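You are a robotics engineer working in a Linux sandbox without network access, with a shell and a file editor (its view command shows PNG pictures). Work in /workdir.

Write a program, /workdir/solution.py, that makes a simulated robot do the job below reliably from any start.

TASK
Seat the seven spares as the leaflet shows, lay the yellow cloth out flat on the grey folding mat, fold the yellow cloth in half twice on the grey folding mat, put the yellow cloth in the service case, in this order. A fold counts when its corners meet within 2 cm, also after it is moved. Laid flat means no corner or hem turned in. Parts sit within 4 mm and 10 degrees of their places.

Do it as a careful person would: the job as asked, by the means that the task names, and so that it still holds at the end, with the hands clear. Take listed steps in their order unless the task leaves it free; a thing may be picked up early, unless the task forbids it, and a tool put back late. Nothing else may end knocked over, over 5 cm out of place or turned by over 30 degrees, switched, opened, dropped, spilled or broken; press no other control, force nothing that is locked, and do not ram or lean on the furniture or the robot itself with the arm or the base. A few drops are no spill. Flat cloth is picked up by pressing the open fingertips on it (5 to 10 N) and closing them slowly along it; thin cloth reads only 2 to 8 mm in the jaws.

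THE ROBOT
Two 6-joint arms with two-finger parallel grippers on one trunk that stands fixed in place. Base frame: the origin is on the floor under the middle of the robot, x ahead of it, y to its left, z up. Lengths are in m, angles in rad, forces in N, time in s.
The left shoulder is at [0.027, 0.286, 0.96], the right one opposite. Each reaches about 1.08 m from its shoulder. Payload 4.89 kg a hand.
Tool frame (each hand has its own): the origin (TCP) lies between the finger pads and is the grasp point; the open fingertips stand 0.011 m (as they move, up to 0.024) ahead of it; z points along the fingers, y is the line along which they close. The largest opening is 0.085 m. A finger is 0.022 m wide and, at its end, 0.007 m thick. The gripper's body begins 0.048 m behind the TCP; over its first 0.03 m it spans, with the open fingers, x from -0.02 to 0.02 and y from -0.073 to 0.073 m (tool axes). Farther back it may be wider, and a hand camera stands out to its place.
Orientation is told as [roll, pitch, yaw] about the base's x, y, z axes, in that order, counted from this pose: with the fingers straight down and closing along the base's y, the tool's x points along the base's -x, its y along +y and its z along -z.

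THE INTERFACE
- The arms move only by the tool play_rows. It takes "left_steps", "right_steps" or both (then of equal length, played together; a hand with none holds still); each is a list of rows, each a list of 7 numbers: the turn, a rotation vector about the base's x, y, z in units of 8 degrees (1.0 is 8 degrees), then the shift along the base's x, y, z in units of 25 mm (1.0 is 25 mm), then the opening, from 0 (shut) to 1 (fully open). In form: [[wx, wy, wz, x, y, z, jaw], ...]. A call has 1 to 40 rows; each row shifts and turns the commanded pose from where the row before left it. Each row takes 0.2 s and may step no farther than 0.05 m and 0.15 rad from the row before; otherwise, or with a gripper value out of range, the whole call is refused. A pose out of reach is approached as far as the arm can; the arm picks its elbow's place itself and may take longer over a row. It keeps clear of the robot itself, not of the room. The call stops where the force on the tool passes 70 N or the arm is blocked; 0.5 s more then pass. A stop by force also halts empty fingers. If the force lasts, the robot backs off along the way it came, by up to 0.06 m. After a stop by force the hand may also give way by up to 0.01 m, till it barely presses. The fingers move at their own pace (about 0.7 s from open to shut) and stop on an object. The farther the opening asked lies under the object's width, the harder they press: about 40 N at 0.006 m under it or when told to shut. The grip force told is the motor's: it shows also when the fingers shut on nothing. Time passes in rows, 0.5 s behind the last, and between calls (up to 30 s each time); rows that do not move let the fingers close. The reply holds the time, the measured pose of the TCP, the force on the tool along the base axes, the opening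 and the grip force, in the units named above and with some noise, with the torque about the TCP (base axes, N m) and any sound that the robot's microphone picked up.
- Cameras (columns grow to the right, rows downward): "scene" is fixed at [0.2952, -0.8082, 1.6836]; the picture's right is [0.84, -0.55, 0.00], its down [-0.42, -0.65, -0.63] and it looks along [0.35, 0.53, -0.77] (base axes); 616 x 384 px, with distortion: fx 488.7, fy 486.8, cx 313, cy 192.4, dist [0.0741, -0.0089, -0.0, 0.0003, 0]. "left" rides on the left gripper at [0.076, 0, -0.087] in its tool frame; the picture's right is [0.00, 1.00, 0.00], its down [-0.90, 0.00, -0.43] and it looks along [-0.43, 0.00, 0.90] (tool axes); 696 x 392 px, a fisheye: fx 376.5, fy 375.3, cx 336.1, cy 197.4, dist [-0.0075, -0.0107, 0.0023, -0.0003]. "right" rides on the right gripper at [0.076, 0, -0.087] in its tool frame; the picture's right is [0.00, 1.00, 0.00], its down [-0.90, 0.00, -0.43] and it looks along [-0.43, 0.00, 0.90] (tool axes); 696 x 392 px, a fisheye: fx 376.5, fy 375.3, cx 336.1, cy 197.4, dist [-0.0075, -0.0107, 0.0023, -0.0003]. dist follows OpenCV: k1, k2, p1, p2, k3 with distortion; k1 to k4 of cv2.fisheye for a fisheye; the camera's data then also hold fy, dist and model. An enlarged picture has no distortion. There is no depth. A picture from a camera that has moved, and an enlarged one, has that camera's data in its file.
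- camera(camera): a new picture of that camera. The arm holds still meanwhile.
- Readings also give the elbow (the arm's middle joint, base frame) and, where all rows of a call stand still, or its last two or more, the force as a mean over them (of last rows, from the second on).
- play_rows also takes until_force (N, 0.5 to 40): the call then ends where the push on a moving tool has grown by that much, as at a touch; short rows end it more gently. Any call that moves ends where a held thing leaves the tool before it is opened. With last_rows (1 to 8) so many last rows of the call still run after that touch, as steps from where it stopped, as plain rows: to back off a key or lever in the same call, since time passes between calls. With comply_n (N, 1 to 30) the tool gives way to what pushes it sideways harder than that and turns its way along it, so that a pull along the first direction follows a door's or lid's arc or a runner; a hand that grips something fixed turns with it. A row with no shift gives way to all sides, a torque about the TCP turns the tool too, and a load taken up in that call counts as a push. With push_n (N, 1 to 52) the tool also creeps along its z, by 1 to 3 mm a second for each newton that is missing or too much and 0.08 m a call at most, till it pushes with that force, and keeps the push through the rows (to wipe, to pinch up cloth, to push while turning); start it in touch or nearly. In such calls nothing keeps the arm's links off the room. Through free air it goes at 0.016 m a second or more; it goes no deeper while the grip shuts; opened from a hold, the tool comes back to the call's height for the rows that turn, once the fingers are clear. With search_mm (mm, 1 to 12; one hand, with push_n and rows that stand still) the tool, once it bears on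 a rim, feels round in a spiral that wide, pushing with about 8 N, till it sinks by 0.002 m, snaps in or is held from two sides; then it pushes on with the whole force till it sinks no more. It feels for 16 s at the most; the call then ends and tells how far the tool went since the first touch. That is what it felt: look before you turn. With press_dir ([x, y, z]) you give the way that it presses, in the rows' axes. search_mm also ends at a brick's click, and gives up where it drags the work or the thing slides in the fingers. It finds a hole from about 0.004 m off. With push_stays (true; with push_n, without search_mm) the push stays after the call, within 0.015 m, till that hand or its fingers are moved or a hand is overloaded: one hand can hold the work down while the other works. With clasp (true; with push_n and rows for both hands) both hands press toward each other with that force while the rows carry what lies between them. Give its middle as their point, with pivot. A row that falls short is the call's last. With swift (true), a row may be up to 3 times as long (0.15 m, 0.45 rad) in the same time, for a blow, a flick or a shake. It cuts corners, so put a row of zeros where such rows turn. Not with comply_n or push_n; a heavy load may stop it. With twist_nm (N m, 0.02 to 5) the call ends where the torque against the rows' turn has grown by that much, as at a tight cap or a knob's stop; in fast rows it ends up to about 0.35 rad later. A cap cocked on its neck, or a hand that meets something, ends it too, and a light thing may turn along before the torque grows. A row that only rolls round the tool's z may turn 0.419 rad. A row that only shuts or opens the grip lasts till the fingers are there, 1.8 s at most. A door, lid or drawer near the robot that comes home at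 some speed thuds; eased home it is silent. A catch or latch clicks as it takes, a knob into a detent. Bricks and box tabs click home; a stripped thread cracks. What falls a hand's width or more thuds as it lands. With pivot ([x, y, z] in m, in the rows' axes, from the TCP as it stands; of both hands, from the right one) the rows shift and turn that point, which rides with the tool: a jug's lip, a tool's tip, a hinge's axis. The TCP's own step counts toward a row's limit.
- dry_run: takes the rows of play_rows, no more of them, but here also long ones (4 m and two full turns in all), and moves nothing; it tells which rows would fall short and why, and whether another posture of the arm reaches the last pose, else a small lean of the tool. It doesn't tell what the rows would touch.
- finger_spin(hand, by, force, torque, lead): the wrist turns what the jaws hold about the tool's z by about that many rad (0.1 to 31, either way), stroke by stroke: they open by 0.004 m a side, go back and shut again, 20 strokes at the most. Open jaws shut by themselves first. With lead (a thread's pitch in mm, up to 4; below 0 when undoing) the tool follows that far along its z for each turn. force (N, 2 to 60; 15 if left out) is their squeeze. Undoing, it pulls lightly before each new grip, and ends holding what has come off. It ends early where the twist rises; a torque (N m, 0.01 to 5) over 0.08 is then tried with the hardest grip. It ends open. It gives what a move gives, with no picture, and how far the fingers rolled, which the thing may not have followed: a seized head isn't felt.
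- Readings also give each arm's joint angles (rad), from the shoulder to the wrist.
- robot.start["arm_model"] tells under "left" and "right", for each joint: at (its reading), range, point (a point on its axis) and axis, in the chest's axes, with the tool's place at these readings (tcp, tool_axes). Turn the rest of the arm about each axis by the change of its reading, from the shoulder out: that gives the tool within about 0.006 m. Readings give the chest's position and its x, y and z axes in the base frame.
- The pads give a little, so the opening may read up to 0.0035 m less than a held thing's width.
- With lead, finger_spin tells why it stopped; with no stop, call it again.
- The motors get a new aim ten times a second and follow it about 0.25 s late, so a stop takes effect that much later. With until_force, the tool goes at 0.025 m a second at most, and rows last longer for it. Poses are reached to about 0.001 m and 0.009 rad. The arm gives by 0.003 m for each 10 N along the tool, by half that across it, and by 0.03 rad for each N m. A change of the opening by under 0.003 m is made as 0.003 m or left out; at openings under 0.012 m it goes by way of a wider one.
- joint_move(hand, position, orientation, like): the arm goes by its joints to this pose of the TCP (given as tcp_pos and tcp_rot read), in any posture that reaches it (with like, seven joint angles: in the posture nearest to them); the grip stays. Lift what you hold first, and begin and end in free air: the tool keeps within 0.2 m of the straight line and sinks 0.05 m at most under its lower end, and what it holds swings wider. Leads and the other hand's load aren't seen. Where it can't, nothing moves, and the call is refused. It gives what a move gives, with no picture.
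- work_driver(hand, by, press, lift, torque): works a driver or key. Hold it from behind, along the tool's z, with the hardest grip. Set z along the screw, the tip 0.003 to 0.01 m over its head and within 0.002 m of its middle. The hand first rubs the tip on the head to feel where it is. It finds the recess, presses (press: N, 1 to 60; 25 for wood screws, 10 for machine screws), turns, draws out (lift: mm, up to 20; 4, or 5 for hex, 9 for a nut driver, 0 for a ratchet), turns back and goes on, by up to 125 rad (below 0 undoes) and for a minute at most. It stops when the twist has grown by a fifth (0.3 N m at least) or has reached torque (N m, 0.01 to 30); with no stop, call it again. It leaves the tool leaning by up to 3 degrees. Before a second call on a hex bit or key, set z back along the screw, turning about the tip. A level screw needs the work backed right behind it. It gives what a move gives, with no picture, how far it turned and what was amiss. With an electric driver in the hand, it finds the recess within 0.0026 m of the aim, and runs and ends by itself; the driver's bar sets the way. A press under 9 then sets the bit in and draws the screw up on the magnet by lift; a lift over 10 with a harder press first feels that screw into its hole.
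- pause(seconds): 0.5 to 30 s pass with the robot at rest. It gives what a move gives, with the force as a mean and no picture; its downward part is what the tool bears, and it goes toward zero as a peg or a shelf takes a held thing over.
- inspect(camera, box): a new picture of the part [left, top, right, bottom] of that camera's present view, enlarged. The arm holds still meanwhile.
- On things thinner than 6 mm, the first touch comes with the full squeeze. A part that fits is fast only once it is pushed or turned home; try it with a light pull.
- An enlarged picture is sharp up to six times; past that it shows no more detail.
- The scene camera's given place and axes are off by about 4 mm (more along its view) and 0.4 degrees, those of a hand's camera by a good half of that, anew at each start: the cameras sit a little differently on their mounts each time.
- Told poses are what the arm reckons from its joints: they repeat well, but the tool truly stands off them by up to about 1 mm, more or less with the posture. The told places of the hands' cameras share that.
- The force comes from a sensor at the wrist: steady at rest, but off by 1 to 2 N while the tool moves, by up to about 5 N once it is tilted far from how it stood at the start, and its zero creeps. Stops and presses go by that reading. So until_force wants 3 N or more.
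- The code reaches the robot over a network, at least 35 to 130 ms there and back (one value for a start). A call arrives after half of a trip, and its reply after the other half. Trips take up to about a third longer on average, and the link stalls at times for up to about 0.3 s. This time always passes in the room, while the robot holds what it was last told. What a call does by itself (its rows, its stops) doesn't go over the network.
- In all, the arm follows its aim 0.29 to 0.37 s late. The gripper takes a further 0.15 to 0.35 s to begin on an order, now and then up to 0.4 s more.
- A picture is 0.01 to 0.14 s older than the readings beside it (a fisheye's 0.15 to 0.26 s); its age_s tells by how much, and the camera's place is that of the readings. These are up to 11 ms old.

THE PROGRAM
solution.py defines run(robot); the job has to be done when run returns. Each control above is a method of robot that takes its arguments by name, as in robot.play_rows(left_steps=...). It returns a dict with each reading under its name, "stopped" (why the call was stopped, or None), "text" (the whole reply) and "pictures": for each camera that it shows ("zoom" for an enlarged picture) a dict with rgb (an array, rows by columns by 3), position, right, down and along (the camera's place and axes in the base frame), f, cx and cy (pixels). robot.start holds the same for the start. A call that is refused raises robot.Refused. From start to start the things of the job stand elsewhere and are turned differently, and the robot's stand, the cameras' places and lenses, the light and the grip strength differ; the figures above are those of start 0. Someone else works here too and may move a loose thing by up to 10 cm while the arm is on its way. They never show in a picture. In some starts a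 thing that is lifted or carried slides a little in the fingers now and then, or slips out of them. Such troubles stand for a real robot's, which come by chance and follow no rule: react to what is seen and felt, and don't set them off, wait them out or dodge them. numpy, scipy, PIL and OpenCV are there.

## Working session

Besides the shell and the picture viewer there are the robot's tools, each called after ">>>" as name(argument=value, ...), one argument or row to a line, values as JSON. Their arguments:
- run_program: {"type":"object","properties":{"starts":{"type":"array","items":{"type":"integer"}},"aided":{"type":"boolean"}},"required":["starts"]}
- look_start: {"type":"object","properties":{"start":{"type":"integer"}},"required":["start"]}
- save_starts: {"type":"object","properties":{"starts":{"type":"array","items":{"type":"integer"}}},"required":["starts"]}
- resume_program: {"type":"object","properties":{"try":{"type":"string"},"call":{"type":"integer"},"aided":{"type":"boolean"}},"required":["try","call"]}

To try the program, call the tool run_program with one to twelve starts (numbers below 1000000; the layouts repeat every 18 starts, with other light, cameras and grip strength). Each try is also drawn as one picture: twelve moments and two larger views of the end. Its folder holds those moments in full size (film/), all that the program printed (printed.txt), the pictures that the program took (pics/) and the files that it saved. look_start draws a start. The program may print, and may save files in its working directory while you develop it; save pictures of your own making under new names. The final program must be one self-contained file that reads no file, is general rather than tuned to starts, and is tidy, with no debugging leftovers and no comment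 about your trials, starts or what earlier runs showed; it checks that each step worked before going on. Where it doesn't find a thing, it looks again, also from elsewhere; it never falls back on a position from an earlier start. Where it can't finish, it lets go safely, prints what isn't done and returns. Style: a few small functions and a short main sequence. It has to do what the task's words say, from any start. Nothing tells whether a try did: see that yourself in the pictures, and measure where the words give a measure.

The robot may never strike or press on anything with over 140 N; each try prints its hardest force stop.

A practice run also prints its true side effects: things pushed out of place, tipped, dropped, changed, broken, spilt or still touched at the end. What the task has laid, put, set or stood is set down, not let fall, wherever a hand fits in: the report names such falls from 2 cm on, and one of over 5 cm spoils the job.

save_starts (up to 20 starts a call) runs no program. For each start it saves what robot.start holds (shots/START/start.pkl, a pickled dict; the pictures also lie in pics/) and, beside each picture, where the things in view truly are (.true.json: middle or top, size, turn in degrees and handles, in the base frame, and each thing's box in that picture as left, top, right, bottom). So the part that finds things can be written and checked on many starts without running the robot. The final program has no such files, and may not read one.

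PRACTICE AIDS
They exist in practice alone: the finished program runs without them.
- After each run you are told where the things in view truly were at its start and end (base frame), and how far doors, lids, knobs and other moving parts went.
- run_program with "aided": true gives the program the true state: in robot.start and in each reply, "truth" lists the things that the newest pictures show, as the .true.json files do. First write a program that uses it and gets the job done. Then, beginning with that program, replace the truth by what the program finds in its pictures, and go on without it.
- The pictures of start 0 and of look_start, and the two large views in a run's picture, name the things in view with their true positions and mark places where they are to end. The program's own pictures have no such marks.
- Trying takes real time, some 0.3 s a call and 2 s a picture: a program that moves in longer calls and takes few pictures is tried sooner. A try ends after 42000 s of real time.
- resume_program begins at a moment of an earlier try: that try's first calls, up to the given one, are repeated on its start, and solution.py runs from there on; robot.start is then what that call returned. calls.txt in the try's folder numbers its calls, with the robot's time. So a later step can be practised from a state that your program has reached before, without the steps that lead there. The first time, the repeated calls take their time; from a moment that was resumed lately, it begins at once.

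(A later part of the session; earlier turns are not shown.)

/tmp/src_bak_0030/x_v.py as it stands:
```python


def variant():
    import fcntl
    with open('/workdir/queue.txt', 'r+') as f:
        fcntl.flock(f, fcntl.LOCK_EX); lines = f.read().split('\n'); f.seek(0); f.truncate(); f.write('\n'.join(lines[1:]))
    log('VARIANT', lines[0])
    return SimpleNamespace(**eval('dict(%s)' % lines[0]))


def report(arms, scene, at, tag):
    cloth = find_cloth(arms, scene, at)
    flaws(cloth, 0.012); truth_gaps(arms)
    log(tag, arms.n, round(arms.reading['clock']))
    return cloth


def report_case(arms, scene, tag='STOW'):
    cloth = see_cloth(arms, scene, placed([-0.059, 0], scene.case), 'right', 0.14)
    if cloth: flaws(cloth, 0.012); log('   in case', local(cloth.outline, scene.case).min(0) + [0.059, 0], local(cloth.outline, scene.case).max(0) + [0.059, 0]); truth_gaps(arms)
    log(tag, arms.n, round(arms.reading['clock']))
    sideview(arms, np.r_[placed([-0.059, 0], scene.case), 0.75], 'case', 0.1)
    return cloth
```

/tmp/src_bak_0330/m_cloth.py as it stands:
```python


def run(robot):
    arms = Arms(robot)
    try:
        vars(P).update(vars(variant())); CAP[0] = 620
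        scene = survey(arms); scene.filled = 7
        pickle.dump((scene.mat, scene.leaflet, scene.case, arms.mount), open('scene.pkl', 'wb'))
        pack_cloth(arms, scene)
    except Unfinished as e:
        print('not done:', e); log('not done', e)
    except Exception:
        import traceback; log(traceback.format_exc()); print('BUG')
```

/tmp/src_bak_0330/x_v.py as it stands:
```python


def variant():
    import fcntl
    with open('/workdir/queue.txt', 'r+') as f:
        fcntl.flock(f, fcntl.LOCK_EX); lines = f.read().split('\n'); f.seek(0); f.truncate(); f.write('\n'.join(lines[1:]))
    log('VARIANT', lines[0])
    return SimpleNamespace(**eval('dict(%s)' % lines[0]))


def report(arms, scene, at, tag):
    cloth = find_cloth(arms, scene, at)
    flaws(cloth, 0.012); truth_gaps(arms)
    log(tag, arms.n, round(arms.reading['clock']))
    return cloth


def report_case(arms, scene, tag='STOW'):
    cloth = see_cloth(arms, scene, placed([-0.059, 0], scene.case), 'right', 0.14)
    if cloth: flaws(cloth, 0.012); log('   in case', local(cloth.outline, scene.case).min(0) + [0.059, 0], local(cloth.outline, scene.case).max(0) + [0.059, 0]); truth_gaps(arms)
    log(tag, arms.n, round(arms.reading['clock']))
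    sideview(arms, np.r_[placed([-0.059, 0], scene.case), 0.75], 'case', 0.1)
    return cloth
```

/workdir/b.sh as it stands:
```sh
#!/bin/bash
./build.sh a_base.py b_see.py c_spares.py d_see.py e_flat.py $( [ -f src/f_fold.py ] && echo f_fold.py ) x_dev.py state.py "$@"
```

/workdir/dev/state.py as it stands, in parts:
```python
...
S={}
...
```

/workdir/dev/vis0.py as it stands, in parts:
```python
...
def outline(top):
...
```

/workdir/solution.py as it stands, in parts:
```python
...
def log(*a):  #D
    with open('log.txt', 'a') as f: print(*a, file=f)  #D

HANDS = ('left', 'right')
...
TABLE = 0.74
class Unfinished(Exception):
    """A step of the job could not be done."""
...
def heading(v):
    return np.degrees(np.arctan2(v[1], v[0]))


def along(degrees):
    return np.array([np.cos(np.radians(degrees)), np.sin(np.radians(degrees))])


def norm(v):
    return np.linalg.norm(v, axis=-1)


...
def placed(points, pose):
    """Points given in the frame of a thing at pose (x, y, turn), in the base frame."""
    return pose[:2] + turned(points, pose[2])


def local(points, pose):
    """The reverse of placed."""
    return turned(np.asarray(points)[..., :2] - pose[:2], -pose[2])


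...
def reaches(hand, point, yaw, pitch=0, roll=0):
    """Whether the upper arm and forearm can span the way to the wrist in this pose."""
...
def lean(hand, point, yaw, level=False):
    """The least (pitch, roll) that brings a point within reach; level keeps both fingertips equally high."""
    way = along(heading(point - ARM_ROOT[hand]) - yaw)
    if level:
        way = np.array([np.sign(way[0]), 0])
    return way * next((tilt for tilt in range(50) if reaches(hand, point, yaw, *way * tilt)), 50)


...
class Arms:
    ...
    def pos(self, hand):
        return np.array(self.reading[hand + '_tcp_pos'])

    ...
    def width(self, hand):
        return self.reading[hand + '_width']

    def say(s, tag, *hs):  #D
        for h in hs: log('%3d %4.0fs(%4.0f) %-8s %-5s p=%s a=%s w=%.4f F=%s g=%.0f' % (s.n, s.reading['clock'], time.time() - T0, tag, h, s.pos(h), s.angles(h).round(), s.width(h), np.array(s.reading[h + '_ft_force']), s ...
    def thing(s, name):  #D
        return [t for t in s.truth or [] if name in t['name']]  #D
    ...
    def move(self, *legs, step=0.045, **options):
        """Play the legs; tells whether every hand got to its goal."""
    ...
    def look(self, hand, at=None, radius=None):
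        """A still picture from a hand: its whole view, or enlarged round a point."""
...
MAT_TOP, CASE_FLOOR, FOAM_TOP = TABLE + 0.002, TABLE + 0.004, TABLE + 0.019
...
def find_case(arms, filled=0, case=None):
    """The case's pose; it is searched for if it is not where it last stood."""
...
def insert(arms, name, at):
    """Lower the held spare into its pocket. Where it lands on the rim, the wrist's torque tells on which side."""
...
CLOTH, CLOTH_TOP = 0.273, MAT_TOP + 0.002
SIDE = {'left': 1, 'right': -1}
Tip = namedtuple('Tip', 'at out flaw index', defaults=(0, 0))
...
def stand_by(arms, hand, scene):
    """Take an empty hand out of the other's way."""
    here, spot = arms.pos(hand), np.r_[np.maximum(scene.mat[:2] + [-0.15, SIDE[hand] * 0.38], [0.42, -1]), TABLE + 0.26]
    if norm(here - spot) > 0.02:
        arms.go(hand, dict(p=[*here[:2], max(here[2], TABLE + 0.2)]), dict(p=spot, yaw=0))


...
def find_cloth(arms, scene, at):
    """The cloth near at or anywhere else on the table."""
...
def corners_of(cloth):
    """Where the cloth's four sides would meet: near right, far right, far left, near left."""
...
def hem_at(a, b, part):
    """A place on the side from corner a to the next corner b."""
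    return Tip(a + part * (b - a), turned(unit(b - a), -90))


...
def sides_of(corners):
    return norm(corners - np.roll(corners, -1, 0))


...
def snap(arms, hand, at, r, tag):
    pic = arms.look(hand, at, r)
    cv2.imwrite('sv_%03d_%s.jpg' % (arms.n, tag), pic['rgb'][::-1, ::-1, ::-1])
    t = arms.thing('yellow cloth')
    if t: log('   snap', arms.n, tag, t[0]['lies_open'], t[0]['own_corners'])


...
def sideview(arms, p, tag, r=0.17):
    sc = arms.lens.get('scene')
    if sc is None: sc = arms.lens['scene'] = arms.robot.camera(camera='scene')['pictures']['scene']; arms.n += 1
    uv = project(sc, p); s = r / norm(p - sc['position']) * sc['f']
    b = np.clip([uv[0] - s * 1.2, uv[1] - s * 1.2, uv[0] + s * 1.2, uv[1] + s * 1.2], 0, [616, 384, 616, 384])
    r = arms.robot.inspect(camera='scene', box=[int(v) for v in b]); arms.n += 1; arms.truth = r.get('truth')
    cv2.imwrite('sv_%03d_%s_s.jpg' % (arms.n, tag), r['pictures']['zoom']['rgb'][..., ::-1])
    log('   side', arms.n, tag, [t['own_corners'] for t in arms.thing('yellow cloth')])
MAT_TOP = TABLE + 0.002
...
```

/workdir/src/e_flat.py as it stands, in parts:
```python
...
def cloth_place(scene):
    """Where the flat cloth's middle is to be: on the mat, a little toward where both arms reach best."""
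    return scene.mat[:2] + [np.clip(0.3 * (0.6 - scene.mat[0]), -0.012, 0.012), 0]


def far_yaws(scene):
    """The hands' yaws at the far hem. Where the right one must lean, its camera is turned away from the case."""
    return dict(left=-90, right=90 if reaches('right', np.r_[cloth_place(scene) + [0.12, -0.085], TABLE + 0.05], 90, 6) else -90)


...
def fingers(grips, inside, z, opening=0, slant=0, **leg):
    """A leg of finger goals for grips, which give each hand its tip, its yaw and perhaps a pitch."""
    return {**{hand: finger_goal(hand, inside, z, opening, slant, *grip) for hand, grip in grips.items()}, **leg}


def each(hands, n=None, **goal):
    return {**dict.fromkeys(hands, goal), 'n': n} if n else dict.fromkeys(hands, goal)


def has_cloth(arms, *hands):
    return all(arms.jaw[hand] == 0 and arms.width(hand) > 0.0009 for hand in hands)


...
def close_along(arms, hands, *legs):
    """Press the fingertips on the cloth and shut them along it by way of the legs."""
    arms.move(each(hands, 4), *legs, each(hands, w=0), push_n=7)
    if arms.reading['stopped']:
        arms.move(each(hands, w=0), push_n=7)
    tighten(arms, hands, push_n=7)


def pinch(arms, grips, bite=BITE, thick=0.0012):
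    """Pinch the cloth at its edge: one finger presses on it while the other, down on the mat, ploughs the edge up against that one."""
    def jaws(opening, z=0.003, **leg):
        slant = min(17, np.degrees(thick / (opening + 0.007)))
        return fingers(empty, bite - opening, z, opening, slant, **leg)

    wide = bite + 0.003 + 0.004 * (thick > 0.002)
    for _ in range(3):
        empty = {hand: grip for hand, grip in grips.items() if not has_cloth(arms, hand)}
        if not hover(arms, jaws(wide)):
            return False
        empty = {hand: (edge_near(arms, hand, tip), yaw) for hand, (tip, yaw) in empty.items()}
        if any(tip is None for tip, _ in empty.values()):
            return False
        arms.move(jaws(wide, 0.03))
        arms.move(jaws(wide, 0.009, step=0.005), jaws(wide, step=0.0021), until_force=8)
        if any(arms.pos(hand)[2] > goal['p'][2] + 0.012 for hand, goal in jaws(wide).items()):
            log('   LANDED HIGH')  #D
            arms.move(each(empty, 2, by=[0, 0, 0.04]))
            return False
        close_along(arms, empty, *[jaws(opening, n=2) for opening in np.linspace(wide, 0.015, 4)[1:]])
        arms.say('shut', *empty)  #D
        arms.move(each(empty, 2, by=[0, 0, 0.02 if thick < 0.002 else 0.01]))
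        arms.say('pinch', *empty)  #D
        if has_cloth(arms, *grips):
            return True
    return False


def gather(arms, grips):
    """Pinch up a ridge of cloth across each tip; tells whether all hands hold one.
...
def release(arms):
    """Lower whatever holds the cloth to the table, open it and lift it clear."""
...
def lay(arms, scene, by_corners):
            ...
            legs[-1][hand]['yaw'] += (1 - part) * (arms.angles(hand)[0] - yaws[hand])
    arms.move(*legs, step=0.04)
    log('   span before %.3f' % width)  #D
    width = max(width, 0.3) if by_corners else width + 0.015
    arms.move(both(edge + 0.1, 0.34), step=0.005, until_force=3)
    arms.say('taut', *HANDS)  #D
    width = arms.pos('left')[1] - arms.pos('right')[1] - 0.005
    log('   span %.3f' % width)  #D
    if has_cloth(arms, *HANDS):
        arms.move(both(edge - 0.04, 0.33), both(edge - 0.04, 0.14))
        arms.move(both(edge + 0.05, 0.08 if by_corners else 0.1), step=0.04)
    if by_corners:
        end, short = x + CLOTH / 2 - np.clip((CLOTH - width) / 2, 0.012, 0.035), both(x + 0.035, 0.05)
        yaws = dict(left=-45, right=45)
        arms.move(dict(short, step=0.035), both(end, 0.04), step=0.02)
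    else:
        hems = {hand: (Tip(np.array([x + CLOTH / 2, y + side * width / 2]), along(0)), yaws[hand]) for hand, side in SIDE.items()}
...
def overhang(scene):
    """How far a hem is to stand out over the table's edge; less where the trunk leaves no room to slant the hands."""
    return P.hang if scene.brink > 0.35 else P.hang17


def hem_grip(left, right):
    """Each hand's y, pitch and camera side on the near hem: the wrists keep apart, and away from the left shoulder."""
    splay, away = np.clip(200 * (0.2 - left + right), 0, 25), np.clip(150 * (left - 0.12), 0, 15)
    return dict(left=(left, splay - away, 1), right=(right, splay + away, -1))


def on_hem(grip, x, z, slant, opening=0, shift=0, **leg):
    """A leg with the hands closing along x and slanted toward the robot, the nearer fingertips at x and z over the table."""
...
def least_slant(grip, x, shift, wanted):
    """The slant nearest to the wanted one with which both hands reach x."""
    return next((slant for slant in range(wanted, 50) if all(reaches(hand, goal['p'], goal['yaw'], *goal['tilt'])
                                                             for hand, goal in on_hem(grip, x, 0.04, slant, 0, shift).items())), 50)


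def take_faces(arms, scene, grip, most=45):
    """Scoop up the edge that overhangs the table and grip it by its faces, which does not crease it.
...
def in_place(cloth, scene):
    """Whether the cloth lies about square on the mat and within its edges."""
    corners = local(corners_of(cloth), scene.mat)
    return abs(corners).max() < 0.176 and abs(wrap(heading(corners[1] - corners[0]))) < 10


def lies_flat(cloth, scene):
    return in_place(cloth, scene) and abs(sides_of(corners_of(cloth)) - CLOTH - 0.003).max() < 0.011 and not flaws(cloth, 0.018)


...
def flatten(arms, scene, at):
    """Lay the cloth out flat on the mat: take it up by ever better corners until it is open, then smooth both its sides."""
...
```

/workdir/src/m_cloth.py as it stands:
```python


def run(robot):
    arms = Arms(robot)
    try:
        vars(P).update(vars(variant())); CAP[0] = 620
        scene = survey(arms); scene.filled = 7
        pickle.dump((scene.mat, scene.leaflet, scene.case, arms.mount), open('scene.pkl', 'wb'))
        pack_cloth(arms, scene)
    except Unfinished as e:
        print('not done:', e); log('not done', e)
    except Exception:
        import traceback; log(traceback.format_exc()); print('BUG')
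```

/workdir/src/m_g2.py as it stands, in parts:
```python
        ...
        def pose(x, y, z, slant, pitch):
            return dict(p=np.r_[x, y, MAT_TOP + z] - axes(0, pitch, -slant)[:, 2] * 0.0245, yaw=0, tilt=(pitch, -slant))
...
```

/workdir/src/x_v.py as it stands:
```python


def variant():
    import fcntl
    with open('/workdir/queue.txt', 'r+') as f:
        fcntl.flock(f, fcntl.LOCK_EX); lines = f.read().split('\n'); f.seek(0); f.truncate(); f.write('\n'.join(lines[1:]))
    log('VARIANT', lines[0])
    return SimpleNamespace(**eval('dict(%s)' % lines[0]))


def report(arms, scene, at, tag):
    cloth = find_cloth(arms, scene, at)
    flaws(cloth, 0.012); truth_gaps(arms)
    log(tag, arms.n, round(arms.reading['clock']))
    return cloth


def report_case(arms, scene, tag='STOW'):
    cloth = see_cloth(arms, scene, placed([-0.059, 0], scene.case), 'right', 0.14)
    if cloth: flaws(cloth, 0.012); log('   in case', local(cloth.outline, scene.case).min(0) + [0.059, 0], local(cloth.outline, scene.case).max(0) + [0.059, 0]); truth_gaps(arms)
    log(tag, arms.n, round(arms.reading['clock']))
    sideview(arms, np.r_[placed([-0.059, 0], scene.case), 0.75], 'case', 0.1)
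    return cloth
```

```bash
cd /workdir; cp /tmp/src_bak_0030/e_flat.py src/e_flat.py; python3 - <<'EOF'
s=open('/workdir/src/e_flat.py').read()
s=s.replace("""        arms.move(each(hands, w=0), push_n=7)

""","""        arms.move(each(hands, w=0), push_n=7)
    for _ in range(3):
        loose = [hand for hand in hands if arms.width(hand) > 0.004 and arms.reading[hand + '_finger_force'] < 12]
        arms.say('tighten', *loose)  #D
        if loose:
            arms.move({hand: dict(w=arms.width(hand) + 0.003) for hand in loose}, each(loose, w=0), each(loose, 2), push_n=7)

""",1)
s=s.replace('''"""Press the fingertips on the cloth and shut them along it by way of the legs."""''','''"""Press the fingertips on the cloth and shut them along it by way of the legs; shut them anew on a pleat that gave way."""''')
s=s.replace("    wide = bite + 0.003\n","    wide = bite + 0.002 + thick\n")
s=s.replace("def take_faces(arms, scene, grip, least=0.0009):","def take_faces(arms, scene, grip):")
s=s.replace("or None if they do not both hold at least that thickness.","or None if they do not both hold it.")
s=s.replace("    if min(map(arms.width, HANDS)) > least:","    if has_cloth(arms, *HANDS):")
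s=s.replace("""    return scene.mat[:2] + [np.clip(0.3 * (0.6 - scene.mat[0]), -0.012, 0.012), 0]
""","""    far_off = not reaches('left', np.r_[scene.mat[:2] + [0.1, 0], TABLE + 0.06], 0)
    return scene.mat[:2] + ([-0.024, 0.02] if far_off else [np.clip(0.3 * (0.6 - scene.mat[0]), -0.012, 0.012), 0])
""")
open('/workdir/src/e_flat.py','w').write(s)
EOF
cat > src/f_fold.py <<'EOF'


# ---------------------------------------------------------------- folding and stowing the cloth

def drape(arms, scene, grips, near):
    """Lift the cloth by the ridge that both hands hold, so that its halves hang together, and draw it down toward the left.
    Its hems land on the table; only then is its near end, which reaches near beyond the right hand, drawn out over the edge."""
    span = grips['left'][0].at - grips['right'][0].at
    start = grips['right'][0].at + span / 2
    end = np.array([scene.brink - overhang(scene) + norm(span) / 2 + near, scene.mat[1] + np.clip(0.03 - 0.3 * scene.mat[1], -0.005, 0.03)])

    def ridge(middle, turn=0):
        return {hand: (Tip(middle + SIDE[hand] * norm(span) / 2 * along(turn), along(turn + 90)), turn, pitch)
                for hand, (_, _, pitch) in grips.items()}

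    crease, early = ridge(end), ridge(end + [0.03, 0])
    arms.move(fingers(ridge(start, heading(span)), 0, 0.15, step=0.015), fingers(early, 0.195, 0.15, 0, 25), step=0.02)
    arms.say('up', *HANDS)  #D
    if has_cloth(arms, *HANDS):
        path = (0.175, 0.135, 25, 0.03), (0.127, 0.1, 25, 0.03), (0.09, 0.068, 25, 0.027), (0.055, 0.04, 32, 0.014), (0.023, 0.014, 45, 0)
        arms.move(*[fingers(ridge(end + [x, 0]), inside, z, 0, slant) for inside, z, slant, x in path], step=0.015)
        arms.say('draped', *HANDS)  #D
        arms.move(fingers(crease, 0.023, 0.014, 0.04, 45, n=4), each(HANDS, 5), fingers(crease, -0.014, 0.014, 0.04, 45, n=5),
                  each(HANDS, 3), fingers(crease, -0.014, 0.06, 0.04, 20))


def fold_once(arms, scene, cloth):
    """Fold the flat cloth along its middle line from far to near; its near end comes to lie just over the table's edge."""
    near_right, far_right, far_left, near_left = corners_of(cloth)
    far, near = (far_right + far_left) / 2, (near_right + near_left) / 2
    yaw = heading(far - near)
    for part in np.linspace(0.04, 0.11, 8):
        pitch = lean('left', np.r_[hem_at(far, near, part).at, MAT_TOP + 0.06], yaw, level=True)[0]
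        if not pitch:
            break
    log('   far grip', part, pitch)  #D
    grips = dict(left=(hem_at(far, near, part), yaw, pitch), right=(hem_at(far, near, 0.96), yaw, pitch))
    if gather(arms, grips):
        drape(arms, scene, grips, 0.04 * CLOTH)


def fold_again(arms, scene, cloth):
    """Take both layers of the doubled cloth's near end by their faces and lay them on its far end."""
    near_right, far_right, far_left, near_left = corners_of(cloth)
    grip = hem_grip(near_left[1] - P.crease, near_right[1] + 0.016)
    slant = take_faces(arms, scene, grip)
    if slant:
        edge, shift, end = scene.brink, far_right[1] - near_right[1], far_right[0] - P.short
        middle, last = (edge + end) / 2, least_slant(grip, end, shift, -20)
        path = ((edge + 0.012, 0.035, slant), (edge + 0.05, 0.08, 0.6 * slant), (middle, 0.1, 0.2 * slant),
                (middle + 0.055, 0.075, last / 3), (end - 0.02, 0.04, 0.7 * last), (end, 0.014, last))
        arms.move(*[on_hem(grip, *pose, 0, shift * (pose[0] - edge) / (end - edge)) for pose in path], step=0.012)
        arms.say('over', *HANDS)  #D
        if SNAP: snap(arms, 'right', np.r_[end, grip['right'][0], 0.75], 0.05, 'over')  #D
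        arms.move(each(HANDS, w=0.06), each(HANDS, 3), each(HANDS, 3, by=[0, 0, 0.05]))


def stow(arms, scene, cloth):
    """Pinch all four hems together, not far from the corners, and draw the cloth over the case's wall into its large compartment."""
    stand_by(arms, 'left', scene)
    scene.case = find_case(arms, scene.filled, scene.case)
    tip, bite = hem_at(*corners_of(cloth)[:2], P.part), P.bite
    grip = {'right': (tip, heading(tip.out) + 90)}
    goal = {'right': (Tip(placed([-0.059 + 0.135 * (P.part - 0.5), -0.072], scene.case), along(scene.case[2] - 90)), scene.case[2])}
    if pinch(arms, grip, bite, 0.005):
        arms.move(fingers(grip, 0.035, 0.04), fingers(goal, 0.16, 0.04), fingers(goal, 0.04, 0.035), step=0.012)
        arms.say('stowed', 'right')  #D
        if SNAP: sideview(arms, np.r_[placed([-0.059, 0], scene.case), 0.76], 'lay', 0.12)  #D
        arms.move(fingers(goal, bite, 0.014), each(goal, w=0.04), each(goal, 4), each(goal, 6, by=[0, 0, 0.06]), step=0.012)


def has_shape(cloth, deep, across, slack=0.012):
    """Whether the cloth covers just the rectangle that it should: layers that are out of line stand out of it."""
    misses = sides_of(corners_of(cloth)) - [deep, across, deep, across]
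    log('   SHAPE', (misses * 1000).round(1), 'fill %.3f' % (cloth.area * CLOTH ** 2 / (across * deep)), 'tips', np.round([tip.flaw for tip in cloth.tips], 1))  #D
    return abs(misses).max() < slack and cloth.area * CLOTH ** 2 > (deep - slack) * (across - slack)


def folds_seen(cloth, scene):
    """How often the cloth lies neatly folded: 0, 1 or 2 times on the mat, 3 for twice in the case; None if in no such way."""
    if cloth.area < 0.4 and abs(local(cloth.outline, scene.case) + [0.059, 0]).max() < 0.095:
        return 3 if has_shape(cloth, 0.14, 0.14, 0.02) else None
    if cloth.area < 0.4:
        return 2 if in_place(cloth, scene) and has_shape(cloth, 0.14, 0.14) else None
    if cloth.area < 0.7:
        log('   hang', ((scene.brink - corners_of(cloth)[[0, 3], 0]) * 1000).round())  #D
        ready = abs(scene.brink - corners_of(cloth)[[0, 3], 0] - overhang(scene)).max() < 0.01
        return 1 if has_shape(cloth, 0.276, 0.139) and ready else None
    return 0 if lies_flat(cloth, scene) else None


def pack_cloth(arms, scene):
    """Flatten, fold twice and stow the cloth. A step that changed nothing is repeated; after one that spoilt it, all begins anew."""
    at = placed([0, 0.28], scene.mat)
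    for _ in range(P.rounds):
        cloth, stage = flatten(arms, scene, at), 0
        log('FLAT', arms.n, round(arms.reading['clock'])); truth_gaps(arms)  #D
        for _ in range(7):
            (fold_once, fold_again, stow)[stage](arms, scene, cloth)
            release(arms)
            cloth = find_cloth(arms, scene, placed(*[([-0.1, -0.05], scene.mat), ([-0.03, -0.05], scene.mat), ([-0.059, 0], scene.case)][stage]))
            seen, at = folds_seen(cloth, scene), cloth.outline.mean(0)
            log(('FOLD1', 'FOLD2', 'STOW')[stage], seen, arms.n, round(arms.reading['clock'])); truth_gaps(arms)  #D
            if SNAP: sideview(arms, np.r_[at, 0.75], 'f%d' % stage, 0.15 if stage == 0 else 0.1)  #D
            close_up(arms, cloth, [[0, 1], [1], [1]][stage], 'c%d' % stage)  #D
            if seen is None and cloth.area < (0.62, 0.34, 0)[stage] and P.force: seen = stage + 1  #D
            if seen not in (stage, stage + 1):
                break
            if seen == 3:
                return
            stage = seen
    raise Unfinished('the cloth could not be folded and stowed')
SNAP = 1; P = SimpleNamespace(rounds=1, force=1, hang=0.018, hang17=0.008, brink=0.35, turns=2, corner=0.021, lay=0, bite=0.047, part=0.58, raised=0.005, crease=0.022, short=0.021)  #D


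def truth_gaps(arms):  #D
    for t in arms.thing('yellow cloth'):  #D
        C = np.array(t['own_corners']); P = (0, 1), (2, 3), (1, 2), (3, 0), (0, 2), (1, 3)  #D
        log('   GAPS', [round(norm(C[i] - C[j]) * 1000) for i, j in P], '2d', [round(norm((C[i] - C[j])[:2]) * 1000) for i, j in P], 'z', ((C[:, 2] - 0.743) * 1000).round(), t['lies_open'])  #D


def close_up(arms, cloth, ks, tag):  #D
    h = 'left' if arms.pos('left')[2] > arms.pos('right')[2] else 'right'  #D
    for k in ks:  #D
        at = corners_of(cloth)[k]; pic = arms.look(h, np.r_[at, 0.748], 0.05)  #D
        pickle.dump((pic, at, corners_of(cloth), arms.thing('yellow cloth')), open('cu_%03d_%s_%d.pkl' % (arms.n, tag, k), 'wb'))  #D
EOF
python3 - <<'EOF'
import sys; sys.path.insert(0,'/workdir')
import os; os.chdir('/workdir'); os.system('./b.sh x_v.py m_cloth.py')
import importlib.util
sp=importlib.util.spec_from_file_location('s','solution.py'); S=importlib.util.module_from_spec(sp); sp.loader.exec_module(S)
import numpy as np
for m in [(0.688,-0.007),(0.788,0.143),(0.788,0.093),(0.738,-0.007),(0.788,-0.007),(0.488,0.143)]:
    sc=S.SimpleNamespace(mat=np.r_[m,0]); p=S.cloth_place(sc)
    print(m,p-m,[S.lean('left',np.r_[p+[0.1365-0.273*k,0],0.802],0,level=True)[0] for k in np.linspace(0.04,0.11,8)], S.far_yaws(sc))
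EOF
cat dev/stages.py
```

```text
1682 solution.py
(0.688, -0.007) [-0.012  0.   ] [np.float64(0.0), np.float64(0.0), np.float64(0.0), np.float64(0.0), np.float64(0.0), np.float64(0.0), np.float64(0.0), np.float64(0.0)] {'left': -90, 'right': 90}
(0.788, 0.143) [-0.012  0.   ] [np.float64(0.0), np.float64(0.0), np.float64(0.0), np.float64(0.0), np.float64(0.0), np.float64(0.0), np.float64(0.0), np.float64(0.0)] {'left': -90, 'right': -90}
(0.788, 0.093) [-0.012  0.   ] [np.float64(1.0), np.float64(0.0), np.float64(0.0), np.float64(0.0), np.float64(0.0), np.float64(0.0), np.float64(0.0), np.float64(0.0)] {'left': -90, 'right': -90}
(0.738, -0.007) [-0.012  0.   ] [np.float64(0.0), np.float64(0.0), np.float64(0.0), np.float64(0.0), np.float64(0.0), np.float64(0.0), np.float64(0.0), np.float64(0.0)] {'left': -90, 'right': 90}
(0.788, -0.007) [-0.024  0.02 ] [np.float64(6.0), np.float64(5.0), np.float64(5.0), np.float64(4.0), np.float64(3.0), np.float64(3.0), np.float64(2.0), np.float64(2.0)] {'left': -90, 'right': 90}
(0.488, 0.143) [0.012 0.   ] [np.float64(0.0), np.float64(0.0), np.float64(0.0), np.float64(0.0), np.float64(0.0), np.float64(0.0), np.float64(0.0), np.float64(0.0)] {'left': -90, 'right': 90}
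import sys, glob, re, cv2, numpy as np
sys.path.insert(0,'dev'); from sheet import sheet
run, size = sys.argv[1], int(sys.argv[2]); ims=[]
for s in sys.argv[3:]:
    r='runs/%s_start%s'%(run,s); L=open(r+'/log.txt').read().split('\n')
    tops=sorted(glob.glob(r+'/sv_*_left.jpg')+glob.glob(r+'/sv_*_right.jpg'), key=lambda x:int(x.split('sv_')[1].split('_')[0]))
    num=lambda x:int(x.split('sv_')[1].split('_')[0])
    row=[]
    for tag in 'FLAT','FOLD1','FOLD2','STOW':
        l=[l for l in L if l.startswith(tag)]
        if not l: row.append(np.zeros((size,size,3),np.uint8)); continue
        n=int(l[0].split()[-2]); x=[t for t in tops if num(t)<=n][-1]
        im=cv2.imread(x)
        if tag in('FOLD2','STOW'): im=im[150:550,150:550]
        im=cv2.resize(im,(size,size),interpolation=cv2.INTER_AREA); cv2.putText(im,'%s %s:%d'%(tag,s,n),(3,18),0,0.6,(255,255,255),2); row.append(im)
    ims+=row
sheet(ims,4,size)
```

```bash
cd /workdir; sed -i 's/        if not pitch:/        if pitch <= 3:/' src/f_fold.py; ./b.sh x_v.py m_cloth.py; for i in $(seq 12); do echo "v=0"; done > queue.txt
```

```text
1682 solution.py
```

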